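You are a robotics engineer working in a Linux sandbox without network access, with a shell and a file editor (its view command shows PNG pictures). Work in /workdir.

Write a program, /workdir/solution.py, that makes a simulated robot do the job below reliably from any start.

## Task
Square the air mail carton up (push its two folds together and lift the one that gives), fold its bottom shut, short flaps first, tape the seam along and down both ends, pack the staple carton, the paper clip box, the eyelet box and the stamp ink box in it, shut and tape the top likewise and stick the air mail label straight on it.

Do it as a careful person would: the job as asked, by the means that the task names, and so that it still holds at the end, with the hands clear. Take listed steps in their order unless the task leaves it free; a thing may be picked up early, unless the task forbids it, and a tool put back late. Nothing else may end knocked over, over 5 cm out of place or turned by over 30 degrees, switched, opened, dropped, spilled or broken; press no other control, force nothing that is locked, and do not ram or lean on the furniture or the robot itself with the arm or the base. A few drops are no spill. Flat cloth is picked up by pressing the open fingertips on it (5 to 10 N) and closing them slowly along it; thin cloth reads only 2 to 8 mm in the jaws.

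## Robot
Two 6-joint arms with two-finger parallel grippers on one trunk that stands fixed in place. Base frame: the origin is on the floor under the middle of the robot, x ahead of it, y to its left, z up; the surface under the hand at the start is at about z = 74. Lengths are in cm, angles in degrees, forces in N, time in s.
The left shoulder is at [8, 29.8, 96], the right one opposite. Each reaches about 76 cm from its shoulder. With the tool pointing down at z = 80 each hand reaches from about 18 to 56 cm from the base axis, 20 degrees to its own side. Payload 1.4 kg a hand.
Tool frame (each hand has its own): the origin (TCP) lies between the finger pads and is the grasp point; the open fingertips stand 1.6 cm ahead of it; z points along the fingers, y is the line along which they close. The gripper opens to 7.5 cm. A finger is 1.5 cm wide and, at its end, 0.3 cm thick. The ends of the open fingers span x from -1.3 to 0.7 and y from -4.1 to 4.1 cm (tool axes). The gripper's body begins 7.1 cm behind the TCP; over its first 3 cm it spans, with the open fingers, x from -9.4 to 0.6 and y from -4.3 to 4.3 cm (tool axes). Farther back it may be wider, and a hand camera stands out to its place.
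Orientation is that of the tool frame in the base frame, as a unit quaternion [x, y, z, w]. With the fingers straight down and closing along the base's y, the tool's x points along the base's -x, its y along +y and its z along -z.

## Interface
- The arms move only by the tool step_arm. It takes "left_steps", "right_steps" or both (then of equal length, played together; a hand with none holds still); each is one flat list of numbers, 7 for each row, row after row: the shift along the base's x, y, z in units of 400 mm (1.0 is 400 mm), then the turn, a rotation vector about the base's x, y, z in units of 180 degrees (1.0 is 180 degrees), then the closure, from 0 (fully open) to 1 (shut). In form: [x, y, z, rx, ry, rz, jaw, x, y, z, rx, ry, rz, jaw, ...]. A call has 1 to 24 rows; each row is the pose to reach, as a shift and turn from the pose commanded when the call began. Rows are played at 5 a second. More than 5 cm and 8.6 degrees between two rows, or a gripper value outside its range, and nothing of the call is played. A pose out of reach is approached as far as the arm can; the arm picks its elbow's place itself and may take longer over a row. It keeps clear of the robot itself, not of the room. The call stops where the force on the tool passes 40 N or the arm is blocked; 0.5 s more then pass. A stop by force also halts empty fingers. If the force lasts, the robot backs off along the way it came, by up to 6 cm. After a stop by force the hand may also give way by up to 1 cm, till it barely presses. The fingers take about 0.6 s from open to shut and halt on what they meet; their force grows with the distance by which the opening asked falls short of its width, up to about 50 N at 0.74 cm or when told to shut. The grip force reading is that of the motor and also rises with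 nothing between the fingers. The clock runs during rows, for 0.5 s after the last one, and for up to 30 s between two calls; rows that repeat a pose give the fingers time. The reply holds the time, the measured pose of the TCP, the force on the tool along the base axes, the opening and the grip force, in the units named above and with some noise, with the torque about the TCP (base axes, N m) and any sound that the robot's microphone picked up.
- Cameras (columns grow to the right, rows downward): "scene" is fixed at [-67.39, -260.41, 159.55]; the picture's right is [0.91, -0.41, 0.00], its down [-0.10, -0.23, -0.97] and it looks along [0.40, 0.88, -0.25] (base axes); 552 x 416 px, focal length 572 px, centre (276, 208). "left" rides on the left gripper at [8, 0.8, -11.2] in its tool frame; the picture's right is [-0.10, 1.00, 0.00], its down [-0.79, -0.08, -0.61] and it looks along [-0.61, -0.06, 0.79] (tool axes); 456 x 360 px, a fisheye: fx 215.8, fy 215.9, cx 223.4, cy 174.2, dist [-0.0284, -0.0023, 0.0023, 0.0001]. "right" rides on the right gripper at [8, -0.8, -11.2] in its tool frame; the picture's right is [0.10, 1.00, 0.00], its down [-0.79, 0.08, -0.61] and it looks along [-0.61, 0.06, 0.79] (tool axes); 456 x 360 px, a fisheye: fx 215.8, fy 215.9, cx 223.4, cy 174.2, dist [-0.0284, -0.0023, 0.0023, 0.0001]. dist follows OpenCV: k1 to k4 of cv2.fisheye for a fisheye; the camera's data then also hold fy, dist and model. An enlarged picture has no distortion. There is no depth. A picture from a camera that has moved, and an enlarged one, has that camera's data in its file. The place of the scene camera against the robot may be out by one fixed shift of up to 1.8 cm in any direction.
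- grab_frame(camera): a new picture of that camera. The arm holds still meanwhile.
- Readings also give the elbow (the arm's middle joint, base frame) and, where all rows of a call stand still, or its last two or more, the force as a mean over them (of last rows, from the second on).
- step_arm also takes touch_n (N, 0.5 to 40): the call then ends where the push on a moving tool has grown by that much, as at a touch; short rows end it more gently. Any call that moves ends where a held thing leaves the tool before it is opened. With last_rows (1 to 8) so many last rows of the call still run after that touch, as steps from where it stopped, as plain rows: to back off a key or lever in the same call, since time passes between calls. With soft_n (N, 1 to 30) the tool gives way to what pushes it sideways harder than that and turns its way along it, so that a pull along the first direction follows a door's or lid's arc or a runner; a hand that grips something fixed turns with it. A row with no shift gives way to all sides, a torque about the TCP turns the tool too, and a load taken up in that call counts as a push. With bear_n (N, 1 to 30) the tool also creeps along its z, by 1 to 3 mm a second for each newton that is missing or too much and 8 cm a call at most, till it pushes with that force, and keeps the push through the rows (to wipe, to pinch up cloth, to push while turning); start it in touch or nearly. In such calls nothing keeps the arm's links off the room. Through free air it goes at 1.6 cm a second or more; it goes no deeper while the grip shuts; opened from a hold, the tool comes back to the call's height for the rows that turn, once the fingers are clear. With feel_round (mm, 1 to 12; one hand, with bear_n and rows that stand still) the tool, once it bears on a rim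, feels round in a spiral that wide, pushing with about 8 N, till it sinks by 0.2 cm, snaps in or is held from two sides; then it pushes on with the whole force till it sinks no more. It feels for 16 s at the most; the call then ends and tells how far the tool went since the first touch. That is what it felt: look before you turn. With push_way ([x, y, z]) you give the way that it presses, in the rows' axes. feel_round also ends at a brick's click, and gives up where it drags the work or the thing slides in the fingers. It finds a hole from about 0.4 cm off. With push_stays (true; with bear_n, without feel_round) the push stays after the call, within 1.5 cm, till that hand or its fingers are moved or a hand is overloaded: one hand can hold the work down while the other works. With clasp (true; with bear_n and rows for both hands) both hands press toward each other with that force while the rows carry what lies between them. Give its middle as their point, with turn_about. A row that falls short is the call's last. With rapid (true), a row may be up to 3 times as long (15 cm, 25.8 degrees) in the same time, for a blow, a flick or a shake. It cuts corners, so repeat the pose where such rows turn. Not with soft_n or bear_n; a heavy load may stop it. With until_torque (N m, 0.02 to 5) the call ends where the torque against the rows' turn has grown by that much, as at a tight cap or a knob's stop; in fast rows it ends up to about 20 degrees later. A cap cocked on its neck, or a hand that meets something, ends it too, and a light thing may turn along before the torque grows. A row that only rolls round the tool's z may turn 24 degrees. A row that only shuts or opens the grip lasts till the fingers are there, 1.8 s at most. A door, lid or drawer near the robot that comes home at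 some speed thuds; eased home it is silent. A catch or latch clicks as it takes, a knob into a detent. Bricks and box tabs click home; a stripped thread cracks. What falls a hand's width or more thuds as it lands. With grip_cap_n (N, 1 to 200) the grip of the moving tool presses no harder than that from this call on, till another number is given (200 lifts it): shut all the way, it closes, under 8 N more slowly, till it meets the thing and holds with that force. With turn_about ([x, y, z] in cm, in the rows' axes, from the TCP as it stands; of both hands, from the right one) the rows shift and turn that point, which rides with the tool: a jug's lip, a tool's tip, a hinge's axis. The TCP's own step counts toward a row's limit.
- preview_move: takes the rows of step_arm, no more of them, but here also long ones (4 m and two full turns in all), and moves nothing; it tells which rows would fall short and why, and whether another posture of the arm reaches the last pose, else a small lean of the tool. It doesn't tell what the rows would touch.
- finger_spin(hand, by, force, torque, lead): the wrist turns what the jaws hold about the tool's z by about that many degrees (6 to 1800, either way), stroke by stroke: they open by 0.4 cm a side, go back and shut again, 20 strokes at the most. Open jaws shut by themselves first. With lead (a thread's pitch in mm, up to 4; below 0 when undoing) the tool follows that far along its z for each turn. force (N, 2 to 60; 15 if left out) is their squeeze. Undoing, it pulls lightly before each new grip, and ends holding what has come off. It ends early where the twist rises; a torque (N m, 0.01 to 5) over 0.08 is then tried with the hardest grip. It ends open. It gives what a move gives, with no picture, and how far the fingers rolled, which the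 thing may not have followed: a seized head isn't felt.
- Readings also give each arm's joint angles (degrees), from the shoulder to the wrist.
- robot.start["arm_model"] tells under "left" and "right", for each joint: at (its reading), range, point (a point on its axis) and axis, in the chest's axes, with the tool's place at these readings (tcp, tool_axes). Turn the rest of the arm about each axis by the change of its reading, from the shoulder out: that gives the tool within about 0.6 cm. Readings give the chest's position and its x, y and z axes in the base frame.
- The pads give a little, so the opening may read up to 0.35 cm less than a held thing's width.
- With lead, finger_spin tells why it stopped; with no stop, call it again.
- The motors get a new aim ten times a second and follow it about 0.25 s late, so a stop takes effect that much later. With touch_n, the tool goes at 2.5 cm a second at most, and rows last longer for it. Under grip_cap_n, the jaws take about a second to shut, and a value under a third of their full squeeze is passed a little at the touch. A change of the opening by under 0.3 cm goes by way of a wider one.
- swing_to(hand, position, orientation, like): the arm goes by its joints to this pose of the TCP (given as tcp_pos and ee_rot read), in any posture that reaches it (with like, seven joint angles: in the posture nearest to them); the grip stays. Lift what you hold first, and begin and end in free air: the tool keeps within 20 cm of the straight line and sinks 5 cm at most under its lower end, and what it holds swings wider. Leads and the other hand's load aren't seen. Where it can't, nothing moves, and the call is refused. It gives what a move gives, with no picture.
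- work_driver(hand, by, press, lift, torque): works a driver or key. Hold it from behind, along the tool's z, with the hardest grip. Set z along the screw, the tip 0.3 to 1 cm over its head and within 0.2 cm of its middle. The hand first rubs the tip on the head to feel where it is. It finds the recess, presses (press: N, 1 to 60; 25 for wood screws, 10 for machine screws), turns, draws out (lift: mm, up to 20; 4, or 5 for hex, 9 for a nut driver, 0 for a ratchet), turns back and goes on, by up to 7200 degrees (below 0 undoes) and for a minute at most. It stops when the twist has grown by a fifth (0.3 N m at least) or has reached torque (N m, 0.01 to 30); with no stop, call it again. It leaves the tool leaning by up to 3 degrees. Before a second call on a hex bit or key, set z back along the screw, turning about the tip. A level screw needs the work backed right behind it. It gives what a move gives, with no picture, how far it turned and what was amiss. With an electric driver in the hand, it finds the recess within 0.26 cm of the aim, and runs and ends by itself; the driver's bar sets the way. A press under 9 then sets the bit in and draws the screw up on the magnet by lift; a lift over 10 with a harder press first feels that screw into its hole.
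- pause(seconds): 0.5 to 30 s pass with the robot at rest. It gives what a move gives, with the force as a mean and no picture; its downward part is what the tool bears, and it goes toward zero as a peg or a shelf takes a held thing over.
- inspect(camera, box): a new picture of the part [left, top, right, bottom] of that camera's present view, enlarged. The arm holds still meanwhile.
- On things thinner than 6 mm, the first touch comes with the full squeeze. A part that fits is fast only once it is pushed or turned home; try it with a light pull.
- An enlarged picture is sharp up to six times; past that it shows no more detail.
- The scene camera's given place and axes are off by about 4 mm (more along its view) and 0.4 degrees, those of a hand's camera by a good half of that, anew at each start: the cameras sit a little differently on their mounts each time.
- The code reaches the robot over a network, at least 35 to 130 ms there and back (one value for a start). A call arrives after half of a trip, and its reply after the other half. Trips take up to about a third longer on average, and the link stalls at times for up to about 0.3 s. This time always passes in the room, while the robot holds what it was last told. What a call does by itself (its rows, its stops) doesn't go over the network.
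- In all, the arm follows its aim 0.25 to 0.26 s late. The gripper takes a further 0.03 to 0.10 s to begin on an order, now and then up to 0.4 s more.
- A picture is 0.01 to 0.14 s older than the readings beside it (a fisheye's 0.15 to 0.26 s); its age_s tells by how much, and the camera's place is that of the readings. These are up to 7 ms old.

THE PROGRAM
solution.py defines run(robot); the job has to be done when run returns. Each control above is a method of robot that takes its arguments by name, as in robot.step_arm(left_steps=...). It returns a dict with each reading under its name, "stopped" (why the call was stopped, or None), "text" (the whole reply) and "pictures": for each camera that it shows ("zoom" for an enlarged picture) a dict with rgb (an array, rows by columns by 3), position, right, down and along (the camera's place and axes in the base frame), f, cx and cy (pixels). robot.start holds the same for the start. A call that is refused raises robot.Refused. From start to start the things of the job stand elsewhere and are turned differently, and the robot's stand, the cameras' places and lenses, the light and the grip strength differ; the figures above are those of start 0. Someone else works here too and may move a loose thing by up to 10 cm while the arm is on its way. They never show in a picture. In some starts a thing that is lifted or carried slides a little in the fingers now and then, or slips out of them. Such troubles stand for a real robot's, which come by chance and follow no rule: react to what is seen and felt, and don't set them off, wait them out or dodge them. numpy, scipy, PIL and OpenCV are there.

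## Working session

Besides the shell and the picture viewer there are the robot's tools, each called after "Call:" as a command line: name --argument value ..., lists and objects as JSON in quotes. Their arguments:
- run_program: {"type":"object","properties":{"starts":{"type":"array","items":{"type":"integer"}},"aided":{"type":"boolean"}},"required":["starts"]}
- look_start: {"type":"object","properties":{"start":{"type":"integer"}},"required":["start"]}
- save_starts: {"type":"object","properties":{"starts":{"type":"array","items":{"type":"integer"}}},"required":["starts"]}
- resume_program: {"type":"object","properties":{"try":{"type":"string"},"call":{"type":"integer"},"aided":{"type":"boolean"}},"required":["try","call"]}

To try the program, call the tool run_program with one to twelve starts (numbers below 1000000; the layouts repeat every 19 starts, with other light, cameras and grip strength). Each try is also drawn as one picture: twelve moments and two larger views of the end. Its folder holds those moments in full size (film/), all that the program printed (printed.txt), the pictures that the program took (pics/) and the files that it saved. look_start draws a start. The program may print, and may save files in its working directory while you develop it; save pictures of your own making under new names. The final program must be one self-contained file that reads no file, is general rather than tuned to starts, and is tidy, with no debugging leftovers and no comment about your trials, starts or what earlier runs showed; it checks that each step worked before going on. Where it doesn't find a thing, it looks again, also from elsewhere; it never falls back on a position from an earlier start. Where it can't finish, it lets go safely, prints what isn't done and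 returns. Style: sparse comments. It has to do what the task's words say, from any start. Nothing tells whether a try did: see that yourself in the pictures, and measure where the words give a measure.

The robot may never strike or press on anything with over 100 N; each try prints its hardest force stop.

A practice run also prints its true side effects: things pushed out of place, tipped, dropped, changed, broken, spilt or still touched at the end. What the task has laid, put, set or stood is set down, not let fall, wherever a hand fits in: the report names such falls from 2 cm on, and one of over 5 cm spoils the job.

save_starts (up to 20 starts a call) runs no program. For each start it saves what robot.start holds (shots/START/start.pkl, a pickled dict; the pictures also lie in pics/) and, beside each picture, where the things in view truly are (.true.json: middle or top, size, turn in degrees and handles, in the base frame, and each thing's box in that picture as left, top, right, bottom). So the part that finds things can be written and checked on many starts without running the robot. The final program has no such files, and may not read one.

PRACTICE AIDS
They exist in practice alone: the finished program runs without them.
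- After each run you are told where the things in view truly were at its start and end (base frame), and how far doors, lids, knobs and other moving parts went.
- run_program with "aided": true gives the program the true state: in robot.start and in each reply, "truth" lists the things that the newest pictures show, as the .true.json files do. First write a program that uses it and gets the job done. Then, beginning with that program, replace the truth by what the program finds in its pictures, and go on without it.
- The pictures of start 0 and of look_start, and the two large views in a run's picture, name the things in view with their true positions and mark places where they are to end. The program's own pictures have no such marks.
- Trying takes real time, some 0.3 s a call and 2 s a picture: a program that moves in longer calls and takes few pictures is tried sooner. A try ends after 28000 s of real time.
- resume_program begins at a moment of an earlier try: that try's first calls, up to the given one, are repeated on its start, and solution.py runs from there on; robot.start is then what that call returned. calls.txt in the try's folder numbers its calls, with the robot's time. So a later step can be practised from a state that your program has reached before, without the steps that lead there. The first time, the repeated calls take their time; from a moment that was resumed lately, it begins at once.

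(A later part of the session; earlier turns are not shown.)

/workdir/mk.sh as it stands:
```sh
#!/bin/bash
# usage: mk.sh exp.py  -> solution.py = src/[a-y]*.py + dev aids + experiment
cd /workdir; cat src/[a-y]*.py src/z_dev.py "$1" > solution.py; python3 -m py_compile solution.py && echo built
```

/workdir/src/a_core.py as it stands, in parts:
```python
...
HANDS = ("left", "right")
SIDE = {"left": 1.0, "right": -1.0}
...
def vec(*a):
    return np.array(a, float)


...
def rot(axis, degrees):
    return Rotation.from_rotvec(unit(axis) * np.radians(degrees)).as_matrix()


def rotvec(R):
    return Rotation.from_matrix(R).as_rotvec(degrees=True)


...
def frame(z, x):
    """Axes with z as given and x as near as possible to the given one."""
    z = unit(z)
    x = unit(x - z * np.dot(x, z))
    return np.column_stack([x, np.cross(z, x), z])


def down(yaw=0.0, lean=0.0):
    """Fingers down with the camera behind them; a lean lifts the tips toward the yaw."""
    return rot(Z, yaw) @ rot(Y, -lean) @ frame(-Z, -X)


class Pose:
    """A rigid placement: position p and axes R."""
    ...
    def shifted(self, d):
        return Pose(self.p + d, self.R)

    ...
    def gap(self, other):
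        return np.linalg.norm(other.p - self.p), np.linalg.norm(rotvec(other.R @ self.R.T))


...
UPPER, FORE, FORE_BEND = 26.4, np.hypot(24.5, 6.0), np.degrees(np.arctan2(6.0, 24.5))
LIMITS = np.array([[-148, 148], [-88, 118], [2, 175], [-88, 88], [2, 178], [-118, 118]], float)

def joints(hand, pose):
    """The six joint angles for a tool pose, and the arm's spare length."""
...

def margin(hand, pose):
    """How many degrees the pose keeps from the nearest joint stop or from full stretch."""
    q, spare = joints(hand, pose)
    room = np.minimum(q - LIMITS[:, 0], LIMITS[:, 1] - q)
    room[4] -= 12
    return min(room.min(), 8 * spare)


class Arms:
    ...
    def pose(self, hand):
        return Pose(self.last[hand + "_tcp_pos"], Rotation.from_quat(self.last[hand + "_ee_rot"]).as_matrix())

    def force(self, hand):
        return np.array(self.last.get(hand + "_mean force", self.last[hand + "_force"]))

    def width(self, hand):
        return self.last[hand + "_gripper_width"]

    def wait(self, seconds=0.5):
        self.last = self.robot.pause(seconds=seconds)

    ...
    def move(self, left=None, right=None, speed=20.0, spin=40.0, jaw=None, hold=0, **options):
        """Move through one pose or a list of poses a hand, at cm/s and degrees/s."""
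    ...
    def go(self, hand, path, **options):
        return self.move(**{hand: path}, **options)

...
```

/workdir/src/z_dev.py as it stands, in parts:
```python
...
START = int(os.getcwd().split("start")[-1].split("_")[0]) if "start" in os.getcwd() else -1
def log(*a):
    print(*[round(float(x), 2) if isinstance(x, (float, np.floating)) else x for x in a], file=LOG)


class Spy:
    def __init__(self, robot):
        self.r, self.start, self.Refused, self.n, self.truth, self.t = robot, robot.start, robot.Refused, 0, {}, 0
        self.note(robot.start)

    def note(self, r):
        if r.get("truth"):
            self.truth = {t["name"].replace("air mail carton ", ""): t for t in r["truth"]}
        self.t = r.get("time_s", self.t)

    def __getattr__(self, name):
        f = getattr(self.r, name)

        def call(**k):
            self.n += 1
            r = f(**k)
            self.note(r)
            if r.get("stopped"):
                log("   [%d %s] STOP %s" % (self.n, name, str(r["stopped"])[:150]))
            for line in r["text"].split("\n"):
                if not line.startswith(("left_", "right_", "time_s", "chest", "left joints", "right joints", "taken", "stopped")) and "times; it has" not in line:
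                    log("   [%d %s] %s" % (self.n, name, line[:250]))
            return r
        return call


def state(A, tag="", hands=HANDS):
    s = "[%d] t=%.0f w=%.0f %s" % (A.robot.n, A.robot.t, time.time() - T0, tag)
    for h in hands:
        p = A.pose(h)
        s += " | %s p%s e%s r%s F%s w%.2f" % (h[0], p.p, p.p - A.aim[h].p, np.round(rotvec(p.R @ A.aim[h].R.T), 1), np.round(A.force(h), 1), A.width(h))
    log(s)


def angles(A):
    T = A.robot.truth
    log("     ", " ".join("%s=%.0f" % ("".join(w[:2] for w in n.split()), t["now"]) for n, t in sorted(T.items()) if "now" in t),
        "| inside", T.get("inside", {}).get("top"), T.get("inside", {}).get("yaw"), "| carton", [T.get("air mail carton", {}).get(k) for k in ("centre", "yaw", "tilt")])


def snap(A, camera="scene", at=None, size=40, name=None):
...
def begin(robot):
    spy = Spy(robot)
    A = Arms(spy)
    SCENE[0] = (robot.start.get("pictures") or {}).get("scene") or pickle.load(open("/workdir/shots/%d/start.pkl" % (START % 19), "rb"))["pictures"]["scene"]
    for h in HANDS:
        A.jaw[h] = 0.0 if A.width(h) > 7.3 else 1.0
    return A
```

View /workdir/pics/m.png

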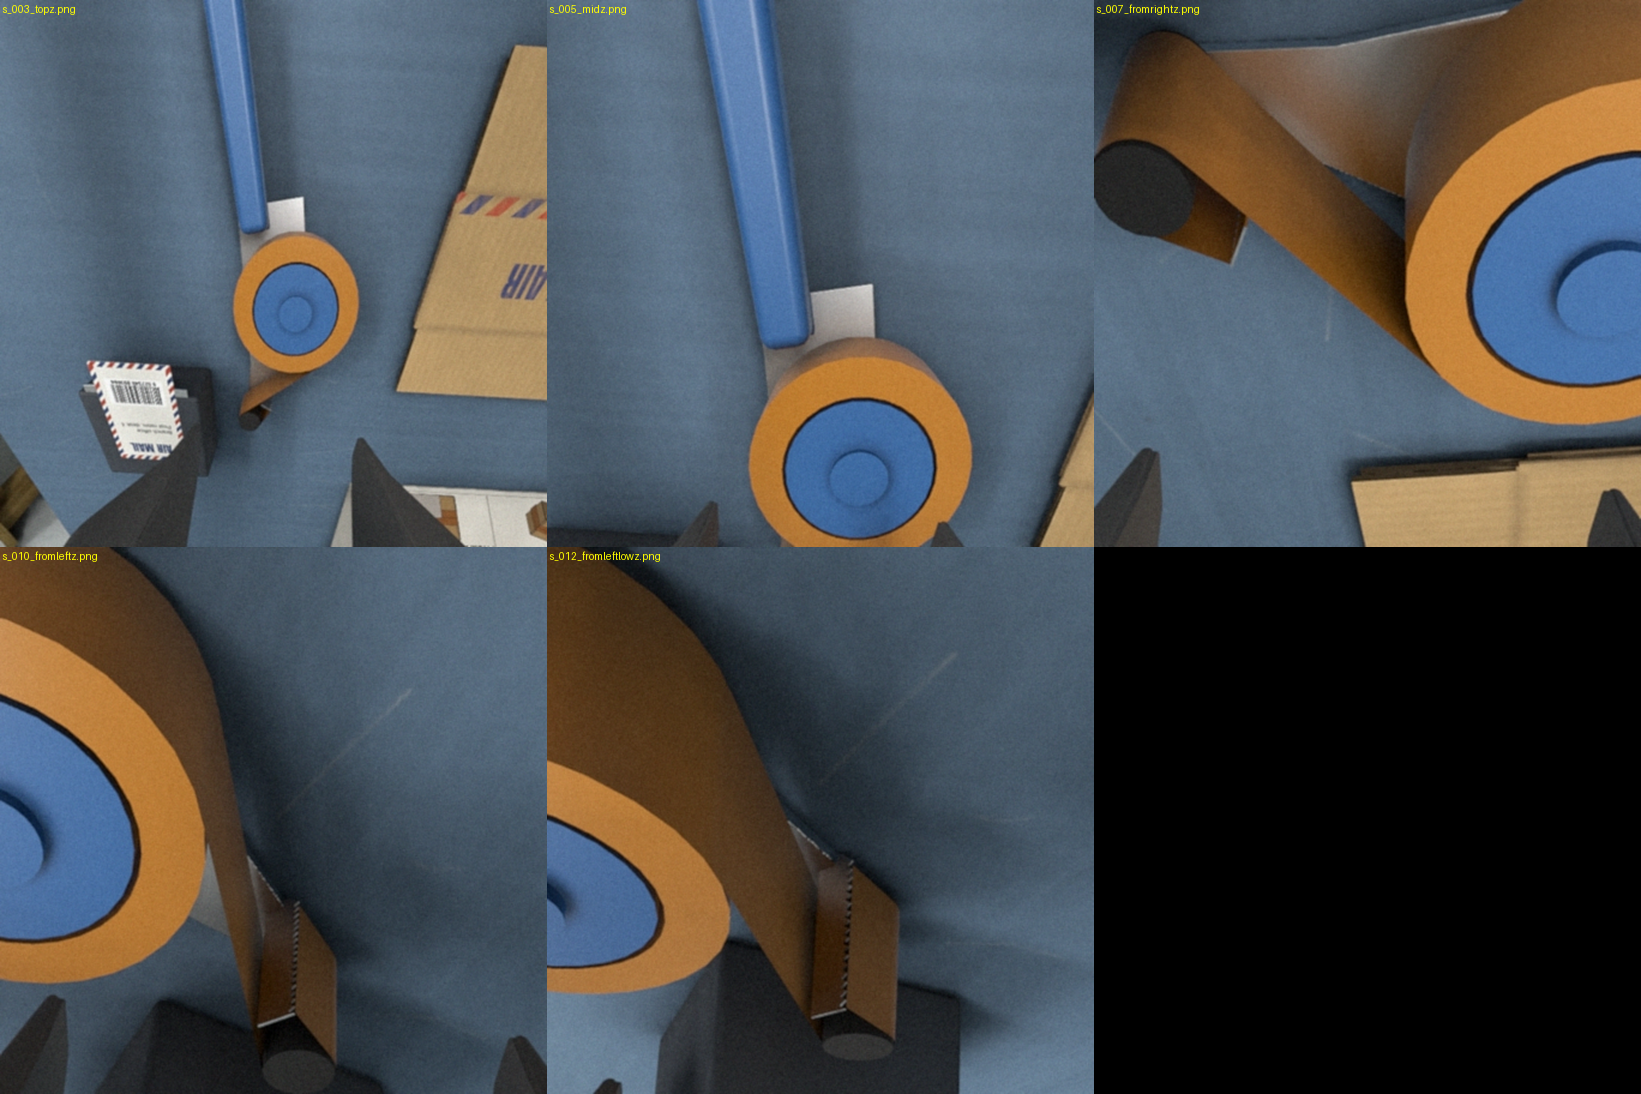

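View /workdir/pics/m2.png

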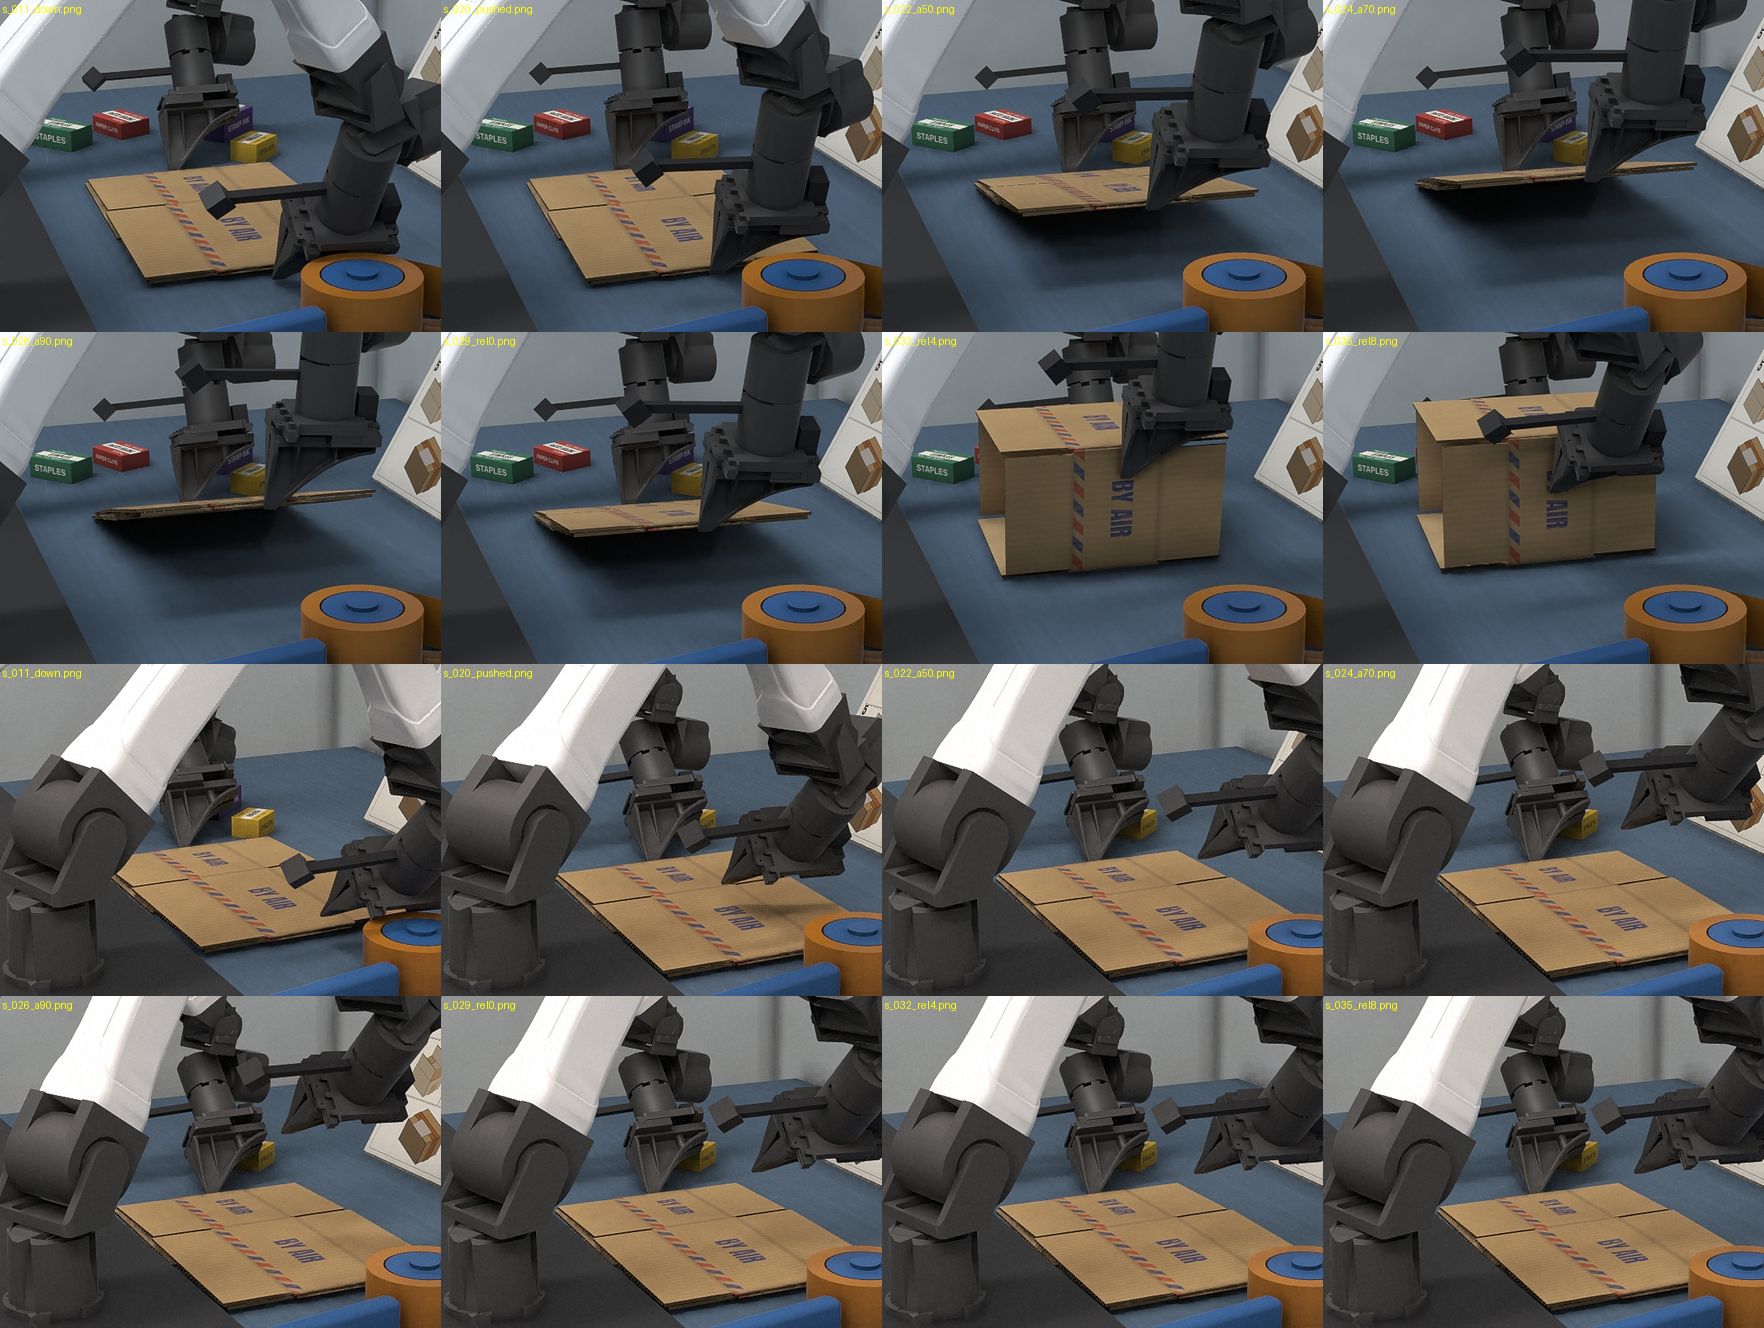

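```bash
cd /workdir; python3 - <<'E'
s=open('src/a_core.py').read()
s=s.replace('''def margin(hand, pose):''','''def chain(hand, q):
    """The tool pose at these joint angles, with each joint's place and axis."""
    base, turn = vec(6, 30 * SIDE[hand], 96), rot(Z, q[0])
    shoulder = base + 2 * turn[:, 0]
    elbow = shoulder + UPPER * (turn @ rot(Y, q[1]))[:, 2]
    knuckle = elbow + FORE * (turn @ rot(Y, q[1] + q[2] - FORE_BEND))[:, 2]
    link = turn @ rot(Y, q[1] + q[2] + q[3] - 90)
    wrist = knuckle + 7.4 * link[:, 0]
    R = link @ rot(Z, q[4] - 90) @ frame(X, -Z) @ rot(Z, q[5])
    places = np.array([base, shoulder, elbow, knuckle, wrist, wrist])
    axes = np.array([Z, turn[:, 1], turn[:, 1], turn[:, 1], link[:, 2], R[:, 2]])
    return Pose(wrist + 16.63 * R[:, 2] + 4.4 * R[:, 0], R), places, axes


def loaded(hand, pose, force, at=None):
    """The command under which the soft arm stands at the pose and exerts the force at a point."""
    q = joints(hand, pose)[0]
    _, places, axes = chain(hand, q)
    arms = ((pose.p if at is None else at) - places) / 100
    torques = np.einsum("ij,ij->i", axes, np.cross(arms, force))
    return chain(hand, q + np.degrees(torques / STIFFNESS))[0]


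def tip(point, R):
    """The tool pose that has the fingertips at the point."""
    return Pose(point - R @ TIP, R)


def margin(hand, pose):''')
s=s.replace('''LIMITS =''','''STIFFNESS = vec(80, 80, 80, 10, 10, 10)
TIP = vec(-0.2, 0, 1.6)
LIMITS =''')
open('src/a_core.py','w').write(s)
s=open('src/z_dev.py').read()
s=s.replace('''    for h in hands:
        p = A.pose(h)
''','''    for h in hands:
        p = A.pose(h)
        with open("rec.pkl", "ab") as f:
            pickle.dump((h, A.aim[h].p, A.aim[h].R, p.p, p.R, A.force(h), A.last[h + "_wrist_torque"]), f)
''')
s=s.replace('''"%s=%.0f" % ("".join(w[:2] for w in n.split()), t["now"]) for n, t in sorted(T.items()) if "now" in t),''','''"%s=%.1f" % ("".join(w[0] for w in n.split()[:2]), t["now"]) for n, t in sorted(T.items()) if abs(t.get("now", 0)) > .9),''')
s=s.replace('''"| carton", [T.get("air mail carton", {}).get(k) for k in ("centre", "yaw", "tilt")])''','''T.get("air mail carton", {}).get("tilt", ""))''')
s=s.replace('''            if r.get("stopped"):
                log("   [%d %s] STOP %s" % (self.n, name, str(r["stopped"])[:150]))''','''            if r.get("stopped") and "as much as was asked" not in r["stopped"]:
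                log("   [%d %s] STOP %s" % (self.n, name, str(r["stopped"])[:150]))''').replace('"taken", "stopped"','"taken", "stopped", "stops so far"')
s=s.replace('''" | %s p%s e%s r%s F%s w%.2f" % (h[0], p.p, p.p - A.aim[h].p, np.round(rotvec(p.R @ A.aim[h].R.T), 1), np.round(A.force(h), 1), A.width(h))''','''" | %s p%s e%s r%s F%s w%.1f" % (h[0], fmt(p.p), fmt(p.p - A.aim[h].p), fmt(rotvec(p.R @ A.aim[h].R.T), 0), fmt(A.force(h), 0), A.width(h))''')
s=s.replace('''class Spy:''','''def fmt(v, n=1):
    return "(" + " ".join("%.*f" % (n, x) for x in np.ravel(v)) + ")"


class Spy:''')
open('src/z_dev.py','w').write(s)
E
cat > dev/e4.py <<'E'
def run(robot):
    A = begin(robot)
    k = START // 19
    tl, tr, hr, kind = [(40,40,.25,"x"), (40,40,.55,"x"), (25,25,.5,"x"), (15,30,0,"y"), (25,20,0.2,"y"), (50,50,.3,"x")][k]
    log("VARIANT", tl, tr, hr, kind)
    if kind == "x":
        RL, RR = rot(X, -tl) @ down(0), rot(X, tr) @ down(0)
    else:
        RL, RR = down(-90, tl), down(90, tr)
    A.move(left=tip(vec(36,36,88), RL), right=tip(vec(40,-9.5,88), down()), jaw=1)
    A.go("right", tip(vec(40,-9.5,77), down()))
    A.go("right", A.aim["right"].shifted(-5*Z), touch_n=4, speed=2.5)
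    A.go("right", A.aim["right"].shifted(.5*Z))
    A.go("right", A.aim["right"].shifted(7*Y), speed=5); snap(A, at=(40,13,80), size=50)
    y0 = A.robot.truth["inside"]["top"][1] - 17
    A.move(left=tip(vec(40,29+y0,77), RL), right=tip(vec(40,-8.5+y0,77), RR))
    P = {}
    for h in HANDS:
        A.go(h, A.aim[h].shifted(-5*Z), touch_n=4, speed=2.5); state(A, "table", [h])
        P[h] = Pose(A.pose(h).p, RL if h == "left" else RR)
        A.go(h, A.aim[h].shifted(.3*Z))
    c = vec(40,13,80)
    P["left"].p[0] = P["right"].p[0] = 40
    P["left"] = P["left"].shifted(-1.5*Y)
    P["right"] = P["right"].shifted(hr*Z + 1.0*Y)
    def cmd(h, F):
        return loaded(h, P[h], F, P[h] @ TIP)
    fix = 0
    for i in range(3):
        A.move(left=cmd("left", vec(0,-2,-2)), right=P["right"].shifted(fix*Z - (1-i/2)*Y), speed=2.5, hold=2)
        fix += P["right"].p[2] - A.pose("right").p[2]
    state(A); angles(A)
    for F in range(5, 36, 3):
        A.move(left=cmd("left", vec(0,-F*.7,-F*.5)), right=cmd("right", vec(0,F,0)), speed=4, hold=2); state(A, "F%d" % F); angles(A)
        if F == 11: snap(A, at=c, size=50, name="F11")
        if A.robot.truth["left wall"]["now"] > 8: break
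    snap(A, at=c, size=50, name="pushed")
    a0 = A.robot.truth["left wall"]["now"]
    if a0 < 8: return
    hinge = vec(40, A.robot.truth["inside"]["top"][1] - 10.5, 74.4)
    def at(a, r):
        return tip(hinge + r*vec(0,-np.cos(np.radians(a)), np.sin(np.radians(a))), RR)
    P["left"] = Pose(A.pose("left").p, RL)
    A.move(left=cmd("left", vec(0,-2,-4)), right=at(a0, 12), speed=6)
    for a in (60, 90, 100):
        A.go("right", [at(b, 11) for b in np.linspace(a0, a, 5)[1:]], speed=6); a0 = a
        state(A, str(a)); angles(A)
    A.go("right", A.aim["right"].shifted(-7*Y), speed=5); angles(A)
    A.go("left", A.aim["left"].shifted(3*Y+Z), speed=5); angles(A)
    A.wait(5); angles(A); snap(A, at=c, size=50, name="end")
E
./mk.sh dev/e4.py; python3 - <<'E'
import sys; sys.path.insert(0,'/workdir/src')
from a_core import *
P=tip(vec(40,-5,74),down(90,30)); print(joints('right',P), chain('right',joints('right',P)[0])[0].gap(P))
print(joints('left',tip(vec(40,33,74),down(-90,15))))
E
```

```text
built
(array([ 29.86381731,  39.6264212 , 107.54409332,  16.79028826,
       115.69660473, -56.45513247]), np.float64(16.334737853392085)) (np.float64(1.9640595272370815e-14), np.float64(2.6956360227734262e-14))
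(array([  6.14636622,  33.63690083, 115.28738163,  32.71902375,
        75.08823294,  96.36143897]), np.float64(18.957796721360268))
```

Call:
run_program --starts '[4,23,42,61,80,99]' --aided true

```text
start 4: the program ran to its end; ended at 37 s after 27 calls; force stops 0; side effects: air carton is still touched; picture: runs/007_start4/film.png
truly, at the start (base frame, cm): staple carton middle [28.8, 49.4, 75.5], turned -51.0 degrees; air mail carton inside top [35.5, 17.0, 81.3], turned -90.0 degrees; paper clip box middle [38.0, 52.9, 75.2], turned 113.0 degrees; eyelet box middle [51.8, 34.5, 75.4], turned 41.0 degrees; stamp ink box middle [52.1, 46.6, 75.7], turned -137.0 degrees; air mail label middle [53.5, -35.0, 81.5], turned -90.0 degrees; air mail carton back bottom flap middle [31.4, 3.0, 75.1], turned to 0.0 degrees (shut 90.0, open 0.0); air mail carton right bottom flap middle [31.8, -0.5, 74.4], turned to -0.0 degrees (shut 90.0, open 0.0); air mail carton back wall middle [40.0, 3.0, 75.1], turned to 178.0 degrees (shut 90.0, open 0.0); air mail carton front bottom flap middle [31.4, 17.0, 74.2], turned to 0.0 degrees (shut 90.0, open 0.0); air mail carton right wall middle [40.0, -0.5, 74.4], turned to 2.0 degrees (shut 90.0, open 0.0); air mail carton left bottom flap middle [31.8, 20.5, 74.8], turned to 0.0 degrees (shut 90.0, open 0.0); air mail carton left wall middle [40.0, 20.5, 74.8], turned to 2.0 degrees (shut 90.0, open 0.0); air mail carton back top flap middle [48.6, 3.0, 75.1], turned to 0.0 degrees (shut 90.0, open 0.0); air mail carton front top flap middle [48.6, 17.0, 74.2], turned to 0.0 degrees (shut 90.0, open 0.0); air mail carton left top flap middle [48.2, 20.5, 74.8], turned to 0.0 degrees (shut 90.0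, open 0.0)
truly, at the end (base frame, cm): staple carton middle [28.8, 49.4, 75.5], turned -51.0 degrees; air mail carton inside top [35.2, 17.3, 81.3], turned -89.0 degrees; paper clip box middle [38.0, 52.9, 75.2], turned 113.0 degrees; eyelet box middle [52.0, 35.6, 75.4], turned 41.0 degrees; stamp ink box middle [52.1, 46.6, 75.7], turned -137.0 degrees; air mail label middle [53.5, -35.0, 81.5], turned -90.0 degrees; air mail carton left wall middle [39.7, 20.9, 74.8], turned to 2.0 degrees (shut 90.0, open 0.0); air mail carton back wall middle [39.9, 3.4, 75.1], turned to 178.0 degrees (shut 90.0, open 0.0); air mail carton left bottom flap middle [31.4, 20.8, 74.8], turned to 0.0 degrees (shut 90.0, open 0.0); air mail carton right wall middle [39.9, -0.2, 74.4], turned to 2.0 degrees (shut 90.0, open 0.0); air mail carton back bottom flap middle [31.3, 3.2, 75.1], turned to 0.0 degrees (shut 90.0, open 0.0); air mail carton left top flap middle [47.9, 21.0, 74.8], turned to 0.0 degrees (shut 90.0, open 0.0); air mail carton right bottom flap middle [31.7, -0.3, 74.4], turned to -0.0 degrees (shut 90.0, open 0.0); air mail carton back top flap middle [48.5, 3.5, 75.1], turned to 0.0 degrees (shut 90.0, open 0.0); air mail carton front bottom flap middle [31.1, 17.2, 74.2], turned to 0.0 degrees (shut 90.0, open 0.0); blue tape gun middle [39.9, -21.6, 76.9], turned 10.0 degrees
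truly, parts that move: air mail carton back bottom flap turns from 90 (shut) to 0 (open) degrees: 0 at the start, 0 to 0 on the way, 0 at the end; air mail carton right bottom flap turns from 90 (shut) to 0 (open) degrees: -0 at the start, -0 to -0 on the way, -0 at the end; air mail carton back wall turns from 90 (shut) to 0 (open) degrees: 178 at the start, 178 to 178 on the way, 178 at the end; air mail carton front bottom flap turns from 90 (shut) to 0 (open) degrees: 0 at the start, 0 to 0 on the way, 0 at the end; air mail carton right wall turns from 90 (shut) to 0 (open) degrees: 2 at the start, 2 to 2 on the way, 2 at the end; air mail carton left bottom flap turns from 90 (shut) to 0 (open) degrees: 0 at the start, 0 to 0 on the way, 0 at the end; air mail carton left wall turns from 90 (shut) to 0 (open) degrees: 2 at the start, 2 to 2 on the way, 2 at the end; air mail carton back top flap turns from 90 (shut) to 0 (open) degrees: 0 at the start, 0 to 0 on the way, 0 at the end

start 23: the program ran to its end; ended at 37 s after 27 calls; force stops 0; side effects: air carton is still touched; air carton back is still touched; picture: runs/007_start23/film.png
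truly, at the start (base frame, cm): staple carton middle [28.8, 49.4, 75.5], turned -51.0 degrees; air mail carton inside top [35.5, 17.0, 81.3], turned -90.0 degrees; paper clip box middle [38.0, 52.9, 75.2], turned 113.0 degrees; eyelet box middle [51.8, 34.5, 75.4], turned 41.0 degrees; stamp ink box middle [52.1, 46.6, 75.7], turned -137.0 degrees; air mail label middle [53.5, -35.0, 81.5], turned -90.0 degrees; air mail carton back bottom flap middle [31.4, 3.0, 75.1], turned to 0.0 degrees (shut 90.0, open 0.0); air mail carton right bottom flap middle [31.8, -0.5, 74.4], turned to -0.0 degrees (shut 90.0, open 0.0); air mail carton back wall middle [40.0, 3.0, 75.1], turned to 178.0 degrees (shut 90.0, open 0.0); air mail carton left bottom flap middle [31.8, 20.5, 74.8], turned to 0.0 degrees (shut 90.0, open 0.0); air mail carton right wall middle [40.0, -0.5, 74.4], turned to 2.0 degrees (shut 90.0, open 0.0); air mail carton front bottom flap middle [31.4, 17.0, 74.2], turned to 0.0 degrees (shut 90.0, open 0.0); air mail carton left wall middle [40.0, 20.5, 74.8], turned to 2.0 degrees (shut 90.0, open 0.0); air mail carton back top flap middle [48.6, 3.0, 75.1], turned to 0.0 degrees (shut 90.0, open 0.0); air mail carton front top flap middle [48.6, 17.0, 74.2], turned to 0.0 degrees (shut 90.0, open 0.0); air mail carton left top flap middle [48.2, 20.5, 74.8], turned to 0.0 degrees (shut 90.0, open 0.0)
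truly, at the end (base frame, cm): staple carton middle [28.8, 49.4, 75.5], turned -51.0 degrees; air mail carton inside top [36.0, 22.5, 81.3], turned -92.0 degrees; paper clip box middle [38.0, 52.9, 75.2], turned 113.0 degrees; eyelet box middle [52.0, 35.5, 75.4], turned 40.0 degrees; stamp ink box middle [52.1, 46.6, 75.7], turned -137.0 degrees; air mail label middle [53.5, -35.0, 81.5], turned -90.0 degrees; air mail carton left wall middle [40.6, 25.8, 75.1], turned to 4.2 degrees (shut 90.0, open 0.0); air mail carton right wall middle [39.9, 4.8, 74.7], turned to 4.2 degrees (shut 90.0, open 0.0); air mail carton left bottom flap middle [32.3, 26.1, 75.1], turned to 0.0 degrees (shut 90.0, open 0.0); air mail carton right top flap middle [48.1, 4.6, 74.7], turned to -0.0 degrees (shut 90.0, open 0.0); air mail carton back wall middle [40.0, 8.4, 75.6], turned to 175.8 degrees (shut 90.0, open 0.0); air mail carton left top flap middle [48.8, 25.6, 75.1], turned to 0.0 degrees (shut 90.0, open 0.0); air mail carton right bottom flap middle [31.7, 5.1, 74.7], turned to -0.0 degrees (shut 90.0, open 0.0); air mail carton front bottom flap middle [31.8, 22.6, 74.2], turned to 0.0 degrees (shut 90.0, open 0.0); air mail carton back top flap middle [48.6, 8.1, 75.6], turned to 0.0 degrees (shut 90.0, open 0.0); air mail carton back bottom flap middle [31.4, 8.6, 75.6], turned to 0.0 degrees (shut 90.0, open 0.0)
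truly, parts that move: air mail carton back bottom flap turns from 90 (shut) to 0 (open) degrees: 0 at the start, 0 to 0 on the way, 0 at the end; air mail carton right bottom flap turns from 90 (shut) to 0 (open) degrees: -0 at the start, -0 to -0 on the way, -0 at the end; air mail carton back wall turns from 90 (shut) to 0 (open) degrees: 178 at the start, 175.8 to 178 on the way, 175.8 at the end; air mail carton left bottom flap turns from 90 (shut) to 0 (open) degrees: 0 at the start, 0 to 0 on the way, 0 at the end; air mail carton right wall turns from 90 (shut) to 0 (open) degrees: 2 at the start, 2 to 4.2 on the way, 4.2 at the end; air mail carton front bottom flap turns from 90 (shut) to 0 (open) degrees: 0 at the start, 0 to 0 on the way, 0 at the end; air mail carton left wall turns from 90 (shut) to 0 (open) degrees: 2 at the start, 2 to 4.2 on the way, 4.2 at the end; air mail carton back top flap turns from 90 (shut) to 0 (open) degrees: 0 at the start, 0 to 0 on the way, 0 at the end

start 42: the program ran to its end; ended at 38 s after 27 calls; force stops 0; side effects: air carton is still touched; air carton back is still touched; picture: runs/007_start42/film.png
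truly, at the start (base frame, cm): staple carton middle [28.8, 49.4, 75.5], turned -51.0 degrees; air mail carton inside top [35.5, 17.0, 81.3], turned -90.0 degrees; paper clip box middle [38.0, 52.9, 75.2], turned 113.0 degrees; eyelet box middle [51.8, 34.5, 75.4], turned 41.0 degrees; stamp ink box middle [52.1, 46.6, 75.7], turned -137.0 degrees; air mail label middle [53.5, -35.0, 81.5], turned -90.0 degrees; air mail carton back bottom flap middle [31.4, 3.0, 75.1], turned to 0.0 degrees (shut 90.0, open 0.0); air mail carton right bottom flap middle [31.8, -0.5, 74.4], turned to -0.0 degrees (shut 90.0, open 0.0); air mail carton back wall middle [40.0, 3.0, 75.1], turned to 178.0 degrees (shut 90.0, open 0.0); air mail carton left bottom flap middle [31.8, 20.5, 74.8], turned to 0.0 degrees (shut 90.0, open 0.0); air mail carton right wall middle [40.0, -0.5, 74.4], turned to 2.0 degrees (shut 90.0, open 0.0); air mail carton left wall middle [40.0, 20.5, 74.8], turned to 2.0 degrees (shut 90.0, open 0.0); air mail carton front bottom flap middle [31.4, 17.0, 74.2], turned to 0.0 degrees (shut 90.0, open 0.0); air mail carton left top flap middle [48.2, 20.5, 74.8], turned to 0.0 degrees (shut 90.0, open 0.0); air mail carton back top flap middle [48.6, 3.0, 75.1], turned to 0.0 degrees (shut 90.0, open 0.0); blue tape gun middle [39.9, -21.6, 76.9], turned 10.0 degrees
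truly, at the end (base frame, cm): staple carton middle [28.8, 49.4, 75.5], turned -51.0 degrees; air mail carton inside top [35.8, 22.3, 81.3], turned -92.0 degrees; paper clip box middle [38.0, 52.9, 75.2], turned 113.0 degrees; eyelet box middle [52.0, 35.3, 75.4], turned 40.0 degrees; stamp ink box middle [52.1, 46.6, 75.7], turned -137.0 degrees; air mail label middle [53.5, -35.0, 81.5], turned -90.0 degrees; air mail carton left wall middle [40.4, 25.6, 74.9], turned to 2.5 degrees (shut 90.0, open 0.0); air mail carton right wall middle [39.8, 4.6, 74.5], turned to 2.5 degrees (shut 90.0, open 0.0); air mail carton right top flap middle [48.0, 4.4, 74.5], turned to 0.0 degrees (shut 90.0, open 0.0); air mail carton left bottom flap middle [32.1, 25.9, 74.9], turned to 0.0 degrees (shut 90.0, open 0.0); air mail carton left top flap middle [48.6, 25.4, 74.9], turned to 0.0 degrees (shut 90.0, open 0.0); air mail carton back wall middle [39.9, 8.1, 75.2], turned to 177.5 degrees (shut 90.0, open 0.0); air mail carton right bottom flap middle [31.6, 4.9, 74.5], turned to -0.0 degrees (shut 90.0, open 0.0); air mail carton back top flap middle [48.5, 7.9, 75.2], turned to 0.0 degrees (shut 90.0, open 0.0); air mail carton front bottom flap middle [31.7, 22.4, 74.2], turned to 0.0 degrees (shut 90.0, open 0.0); air mail carton back bottom flap middle [31.3, 8.4, 75.2], turned to 0.0 degrees (shut 90.0, open 0.0)
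truly, parts that move: air mail carton back bottom flap turns from 90 (shut) to 0 (open) degrees: 0 at the start, 0 to 0 on the way, 0 at the end; air mail carton right bottom flap turns from 90 (shut) to 0 (open) degrees: -0 at the start, -0 to -0 on the way, -0 at the end; air mail carton back wall turns from 90 (shut) to 0 (open) degrees: 178 at the start, 177.5 to 178 on the way, 177.5 at the end; air mail carton left bottom flap turns from 90 (shut) to 0 (open) degrees: 0 at the start, 0 to 0 on the way, 0 at the end; air mail carton right wall turns from 90 (shut) to 0 (open) degrees: 2 at the start, 2 to 2.5 on the way, 2.5 at the end; air mail carton left wall turns from 90 (shut) to 0 (open) degrees: 2 at the start, 2 to 2.5 on the way, 2.5 at the end; air mail carton front bottom flap turns from 90 (shut) to 0 (open) degrees: 0 at the start, 0 to 0 on the way, 0 at the end; air mail carton left top flap turns from 90 (shut) to 0 (open) degrees: 0 at the start, 0 to 0 on the way, 0 at the end

start 61: the program ran to its end; ended at 43 s after 27 calls; force stops 0; side effects: air carton right is still touched; air carton back is still touched; air carton left is still touched; picture: runs/007_start61/film.png
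truly, at the start (base frame, cm): staple carton middle [28.8, 49.4, 75.5], turned -51.0 degrees; air mail carton inside top [35.5, 17.0, 81.3], turned -90.0 degrees; paper clip box middle [38.0, 52.9, 75.2], turned 113.0 degrees; eyelet box middle [51.8, 34.5, 75.4], turned 41.0 degrees; stamp ink box middle [52.1, 46.6, 75.7], turned -137.0 degrees; air mail label middle [53.5, -35.0, 81.5], turned -90.0 degrees; air mail carton back bottom flap middle [31.4, 3.0, 75.1], turned to 0.0 degrees (shut 90.0, open 0.0); air mail carton right bottom flap middle [31.8, -0.5, 74.4], turned to -0.0 degrees (shut 90.0, open 0.0); air mail carton back wall middle [40.0, 3.0, 75.1], turned to 178.0 degrees (shut 90.0, open 0.0); air mail carton right wall middle [40.0, -0.5, 74.4], turned to 2.0 degrees (shut 90.0, open 0.0); air mail carton front bottom flap middle [31.4, 17.0, 74.2], turned to 0.0 degrees (shut 90.0, open 0.0); air mail carton left bottom flap middle [31.8, 20.5, 74.8], turned to 0.0 degrees (shut 90.0, open 0.0); air mail carton back top flap middle [48.6, 3.0, 75.1], turned to 0.0 degrees (shut 90.0, open 0.0); air mail carton left wall middle [40.0, 20.5, 74.8], turned to 2.0 degrees (shut 90.0, open 0.0); blue tape gun middle [39.9, -21.6, 76.9], turned 10.0 degrees; air mail carton left top flap middle [48.2, 20.5, 74.8], turned to 0.0 degrees (shut 90.0, open 0.0)
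truly, at the end (base frame, cm): staple carton middle [28.8, 49.4, 75.5], turned -51.0 degrees; air mail carton inside top [35.4, 23.3, 82.1], turned -94.0 degrees; paper clip box middle [38.0, 52.9, 75.2], turned 113.0 degrees; eyelet box middle [52.0, 35.6, 75.4], turned 40.0 degrees; stamp ink box middle [52.1, 46.6, 75.7], turned -137.0 degrees; air mail label middle [53.5, -35.0, 81.5], turned -90.0 degrees; air mail carton left wall middle [40.1, 26.0, 75.3], turned to 2.1 degrees (shut 90.0, open 0.0); air mail carton right wall middle [38.6, 5.1, 76.5], turned to 2.1 degrees (shut 90.0, open 0.0); air mail carton left bottom flap middle [31.8, 26.6, 75.3], turned to 0.0 degrees (shut 90.0, open 0.0); air mail carton right top flap middle [46.8, 4.5, 76.5], turned to -0.0 degrees (shut 90.0, open 0.0); air mail carton left top flap middle [48.3, 25.4, 75.3], turned to 0.0 degrees (shut 90.0, open 0.0); air mail carton back wall middle [38.8, 8.6, 76.9], turned to 177.9 degrees (shut 90.0, open 0.0); air mail carton right bottom flap middle [30.3, 5.7, 76.5], turned to -0.0 degrees (shut 90.0, open 0.0); air mail carton front bottom flap middle [31.2, 23.1, 75.0], turned to -0.0 degrees (shut 90.0, open 0.0); air mail carton back top flap middle [47.4, 8.0, 76.9], turned to 0.0 degrees (shut 90.0, open 0.0); air mail carton back bottom flap middle [30.2, 9.2, 76.9], turned to 0.0 degrees (shut 90.0, open 0.0)
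truly, parts that move: air mail carton back bottom flap turns from 90 (shut) to 0 (open) degrees: 0 at the start, 0 to 0 on the way, 0 at the end; air mail carton right bottom flap turns from 90 (shut) to 0 (open) degrees: -0 at the start, -0 to -0 on the way, -0 at the end; air mail carton back wall turns from 90 (shut) to 0 (open) degrees: 178 at the start, 177.9 to 178 on the way, 177.9 at the end; air mail carton right wall turns from 90 (shut) to 0 (open) degrees: 2 at the start, 2 to 2.1 on the way, 2.1 at the end; air mail carton front bottom flap turns from 90 (shut) to 0 (open) degrees: 0 at the start, 0 to 0 on the way, -0 at the end; air mail carton left bottom flap turns from 90 (shut) to 0 (open) degrees: 0 at the start, 0 to 0 on the way, 0 at the end; air mail carton back top flap turns from 90 (shut) to 0 (open) degrees: 0 at the start, 0 to 0 on the way, 0 at the end; air mail carton left wall turns from 90 (shut) to 0 (open) degrees: 2 at the start, 2 to 2.1 on the way, 2.1 at the end

start 80: the program ran to its end; ended at 43 s after 27 calls; force stops 0; side effects: air carton left is still touched; picture: runs/007_start80/film.png
truly, at the start (base frame, cm): staple carton middle [28.8, 49.4, 75.5], turned -51.0 degrees; air mail carton inside top [35.5, 17.0, 81.3], turned -90.0 degrees; paper clip box middle [38.0, 52.9, 75.2], turned 113.0 degrees; eyelet box middle [51.8, 34.5, 75.4], turned 41.0 degrees; stamp ink box middle [52.1, 46.6, 75.7], turned -137.0 degrees; air mail label middle [53.5, -35.0, 81.5], turned -90.0 degrees; air mail carton back bottom flap middle [31.4, 3.0, 75.1], turned to 0.0 degrees (shut 90.0, open 0.0); air mail carton right bottom flap middle [31.8, -0.5, 74.4], turned to -0.0 degrees (shut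 90.0, open 0.0); air mail carton back wall middle [40.0, 3.0, 75.1], turned to 178.0 degrees (shut 90.0, open 0.0); air mail carton right wall middle [40.0, -0.5, 74.4], turned to 2.0 degrees (shut 90.0, open 0.0); air mail carton left bottom flap middle [31.8, 20.5, 74.8], turned to 0.0 degrees (shut 90.0, open 0.0); air mail carton front bottom flap middle [31.4, 17.0, 74.2], turned to 0.0 degrees (shut 90.0, open 0.0); air mail carton left wall middle [40.0, 20.5, 74.8], turned to 2.0 degrees (shut 90.0, open 0.0); air mail carton back top flap middle [48.6, 3.0, 75.1], turned to 0.0 degrees (shut 90.0, open 0.0); air mail carton right top flap middle [48.2, -0.5, 74.4], turned to -0.0 degrees (shut 90.0, open 0.0); air mail carton left top flap middle [48.2, 20.5, 74.8], turned to 0.0 degrees (shut 90.0, open 0.0)
truly, at the end (base frame, cm): staple carton middle [28.8, 49.4, 75.5], turned -51.0 degrees; air mail carton inside top [35.2, 21.8, 81.3], turned -92.0 degrees; paper clip box middle [38.0, 52.9, 75.2], turned 113.0 degrees; eyelet box middle [52.0, 35.8, 75.4], turned 38.0 degrees; stamp ink box middle [52.1, 46.6, 75.7], turned -137.0 degrees; air mail label middle [53.5, -35.0, 81.5], turned -90.0 degrees; air mail carton left wall middle [39.8, 25.2, 74.8], turned to 2.0 degrees (shut 90.0, open 0.0); air mail carton right wall middle [39.2, 4.2, 74.4], turned to 2.0 degrees (shut 90.0, open 0.0); air mail carton back wall middle [39.3, 7.7, 75.1], turned to 178.0 degrees (shut 90.0, open 0.0); air mail carton right bottom flap middle [30.9, 4.4, 74.4], turned to -0.0 degrees (shut 90.0, open 0.0); air mail carton left bottom flap middle [31.6, 25.4, 74.8], turned to 0.0 degrees (shut 90.0, open 0.0); air mail carton left top flap middle [48.0,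 24.9, 74.8], turned to 0.0 degrees (shut 90.0, open 0.0); air mail carton right top flap middle [47.4, 3.9, 74.4], turned to -0.0 degrees (shut 90.0, open 0.0); air mail carton back bottom flap middle [30.6, 7.9, 75.0], turned to 0.1 degrees (shut 90.0, open 0.0); air mail carton back top flap middle [47.9, 7.4, 75.0], turned to 0.1 degrees (shut 90.0, open 0.0); air mail carton front bottom flap middle [31.1, 21.9, 74.2], turned to 0.0 degrees (shut 90.0, open 0.0)
truly, parts that move: air mail carton back bottom flap turns from 90 (shut) to 0 (open) degrees: 0 at the start, 0 to 0.1 on the way, 0.1 at the end; air mail carton right bottom flap turns from 90 (shut) to 0 (open) degrees: -0 at the start, -0 to -0 on the way, -0 at the end; air mail carton back wall turns from 90 (shut) to 0 (open) degrees: 178 at the start, 178 to 178 on the way, 178 at the end; air mail carton right wall turns from 90 (shut) to 0 (open) degrees: 2 at the start, 2 to 2 on the way, 2 at the end; air mail carton left bottom flap turns from 90 (shut) to 0 (open) degrees: 0 at the start, 0 to 0 on the way, 0 at the end; air mail carton front bottom flap turns from 90 (shut) to 0 (open) degrees: 0 at the start, 0 to 0.1 on the way, 0 at the end; air mail carton left wall turns from 90 (shut) to 0 (open) degrees: 2 at the start, 2 to 2 on the way, 2 at the end; air mail carton back top flap turns from 90 (shut) to 0 (open) degrees: 0 at the start, 0 to 0.1 on the way, 0.1 at the end

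start 99: the program ran to its end; ended at 36 s after 27 calls; force stops 0; side effects: air carton is still touched; air carton right is still touched; picture: runs/007_start99/film.png
truly, at the start (base frame, cm): staple carton middle [28.8, 49.4, 75.5], turned -51.0 degrees; air mail carton inside top [35.5, 17.0, 81.3], turned -90.0 degrees; paper clip box middle [38.0, 52.9, 75.2], turned 113.0 degrees; eyelet box middle [51.8, 34.5, 75.4], turned 41.0 degrees; stamp ink box middle [52.1, 46.6, 75.7], turned -137.0 degrees; air mail label middle [53.5, -35.0, 81.5], turned -90.0 degrees; air mail carton back bottom flap middle [31.4, 3.0, 75.1], turned to 0.0 degrees (shut 90.0, open 0.0); air mail carton right bottom flap middle [31.8, -0.5, 74.4], turned to -0.0 degrees (shut 90.0, open 0.0); air mail carton back wall middle [40.0, 3.0, 75.1], turned to 178.0 degrees (shut 90.0, open 0.0); air mail carton right wall middle [40.0, -0.5, 74.4], turned to 2.0 degrees (shut 90.0, open 0.0); air mail carton front bottom flap middle [31.4, 17.0, 74.2], turned to 0.0 degrees (shut 90.0, open 0.0); air mail carton left bottom flap middle [31.8, 20.5, 74.8], turned to 0.0 degrees (shut 90.0, open 0.0); air mail carton left wall middle [40.0, 20.5, 74.8], turned to 2.0 degrees (shut 90.0, open 0.0); air mail carton back top flap middle [48.6, 3.0, 75.1], turned to 0.0 degrees (shut 90.0, open 0.0); air mail carton front top flap middle [48.6, 17.0, 74.2], turned to 0.0 degrees (shut 90.0, open 0.0); air mail carton left top flap middle [48.2, 20.5, 74.8], turned to 0.0 degrees (shut 90.0, open 0.0)
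truly, at the end (base frame, cm): staple carton middle [28.8, 49.4, 75.5], turned -51.0 degrees; air mail carton inside top [36.0, 22.4, 81.3], turned -91.0 degrees; paper clip box middle [38.0, 52.9, 75.2], turned 113.0 degrees; eyelet box middle [52.0, 35.6, 75.4], turned 40.0 degrees; stamp ink box middle [52.1, 46.6, 75.7], turned -137.0 degrees; air mail label middle [53.5, -35.0, 81.5], turned -90.0 degrees; air mail carton left wall middle [40.5, 25.9, 74.9], turned to 2.8 degrees (shut 90.0, open 0.0); air mail carton right wall middle [40.1, 4.8, 74.5], turned to 2.8 degrees (shut 90.0, open 0.0); air mail carton left bottom flap middle [32.3, 26.0, 74.9], turned to 0.0 degrees (shut 90.0, open 0.0); air mail carton back wall middle [40.2, 8.4, 75.2], turned to 177.2 degrees (shut 90.0, open 0.0); air mail carton right bottom flap middle [31.9, 5.0, 74.5], turned to 0.0 degrees (shut 90.0, open 0.0); air mail carton left top flap middle [48.7, 25.7, 74.9], turned to 0.0 degrees (shut 90.0, open 0.0); air mail carton front bottom flap middle [31.8, 22.5, 74.2], turned to 0.0 degrees (shut 90.0, open 0.0); air mail carton back top flap middle [48.8, 8.2, 75.2], turned to 0.0 degrees (shut 90.0, open 0.0); air mail carton back bottom flap middle [31.5, 8.5, 75.2], turned to 0.0 degrees (shut 90.0, open 0.0); blue tape gun middle [39.9, -21.6, 76.9], turned 10.0 degrees
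truly, parts that move: air mail carton back bottom flap turns from 90 (shut) to 0 (open) degrees: 0 at the start, 0 to 0 on the way, 0 at the end; air mail carton right bottom flap turns from 90 (shut) to 0 (open) degrees: -0 at the start, -0 to -0 on the way, 0 at the end; air mail carton back wall turns from 90 (shut) to 0 (open) degrees: 178 at the start, 177.2 to 178 on the way, 177.2 at the end; air mail carton right wall turns from 90 (shut) to 0 (open) degrees: 2 at the start, 2 to 2.8 on the way, 2.8 at the end; air mail carton front bottom flap turns from 90 (shut) to 0 (open) degrees: 0 at the start, 0 to 0 on the way, 0 at the end; air mail carton left bottom flap turns from 90 (shut) to 0 (open) degrees: 0 at the start, 0 to 0 on the way, 0 at the end; air mail carton left wall turns from 90 (shut) to 0 (open) degrees: 2 at the start, 2 to 2.8 on the way, 2.8 at the end; air mail carton back top flap turns from 90 (shut) to 0 (open) degrees: 0 at the start, 0 to 0 on the way, 0 at the end
```

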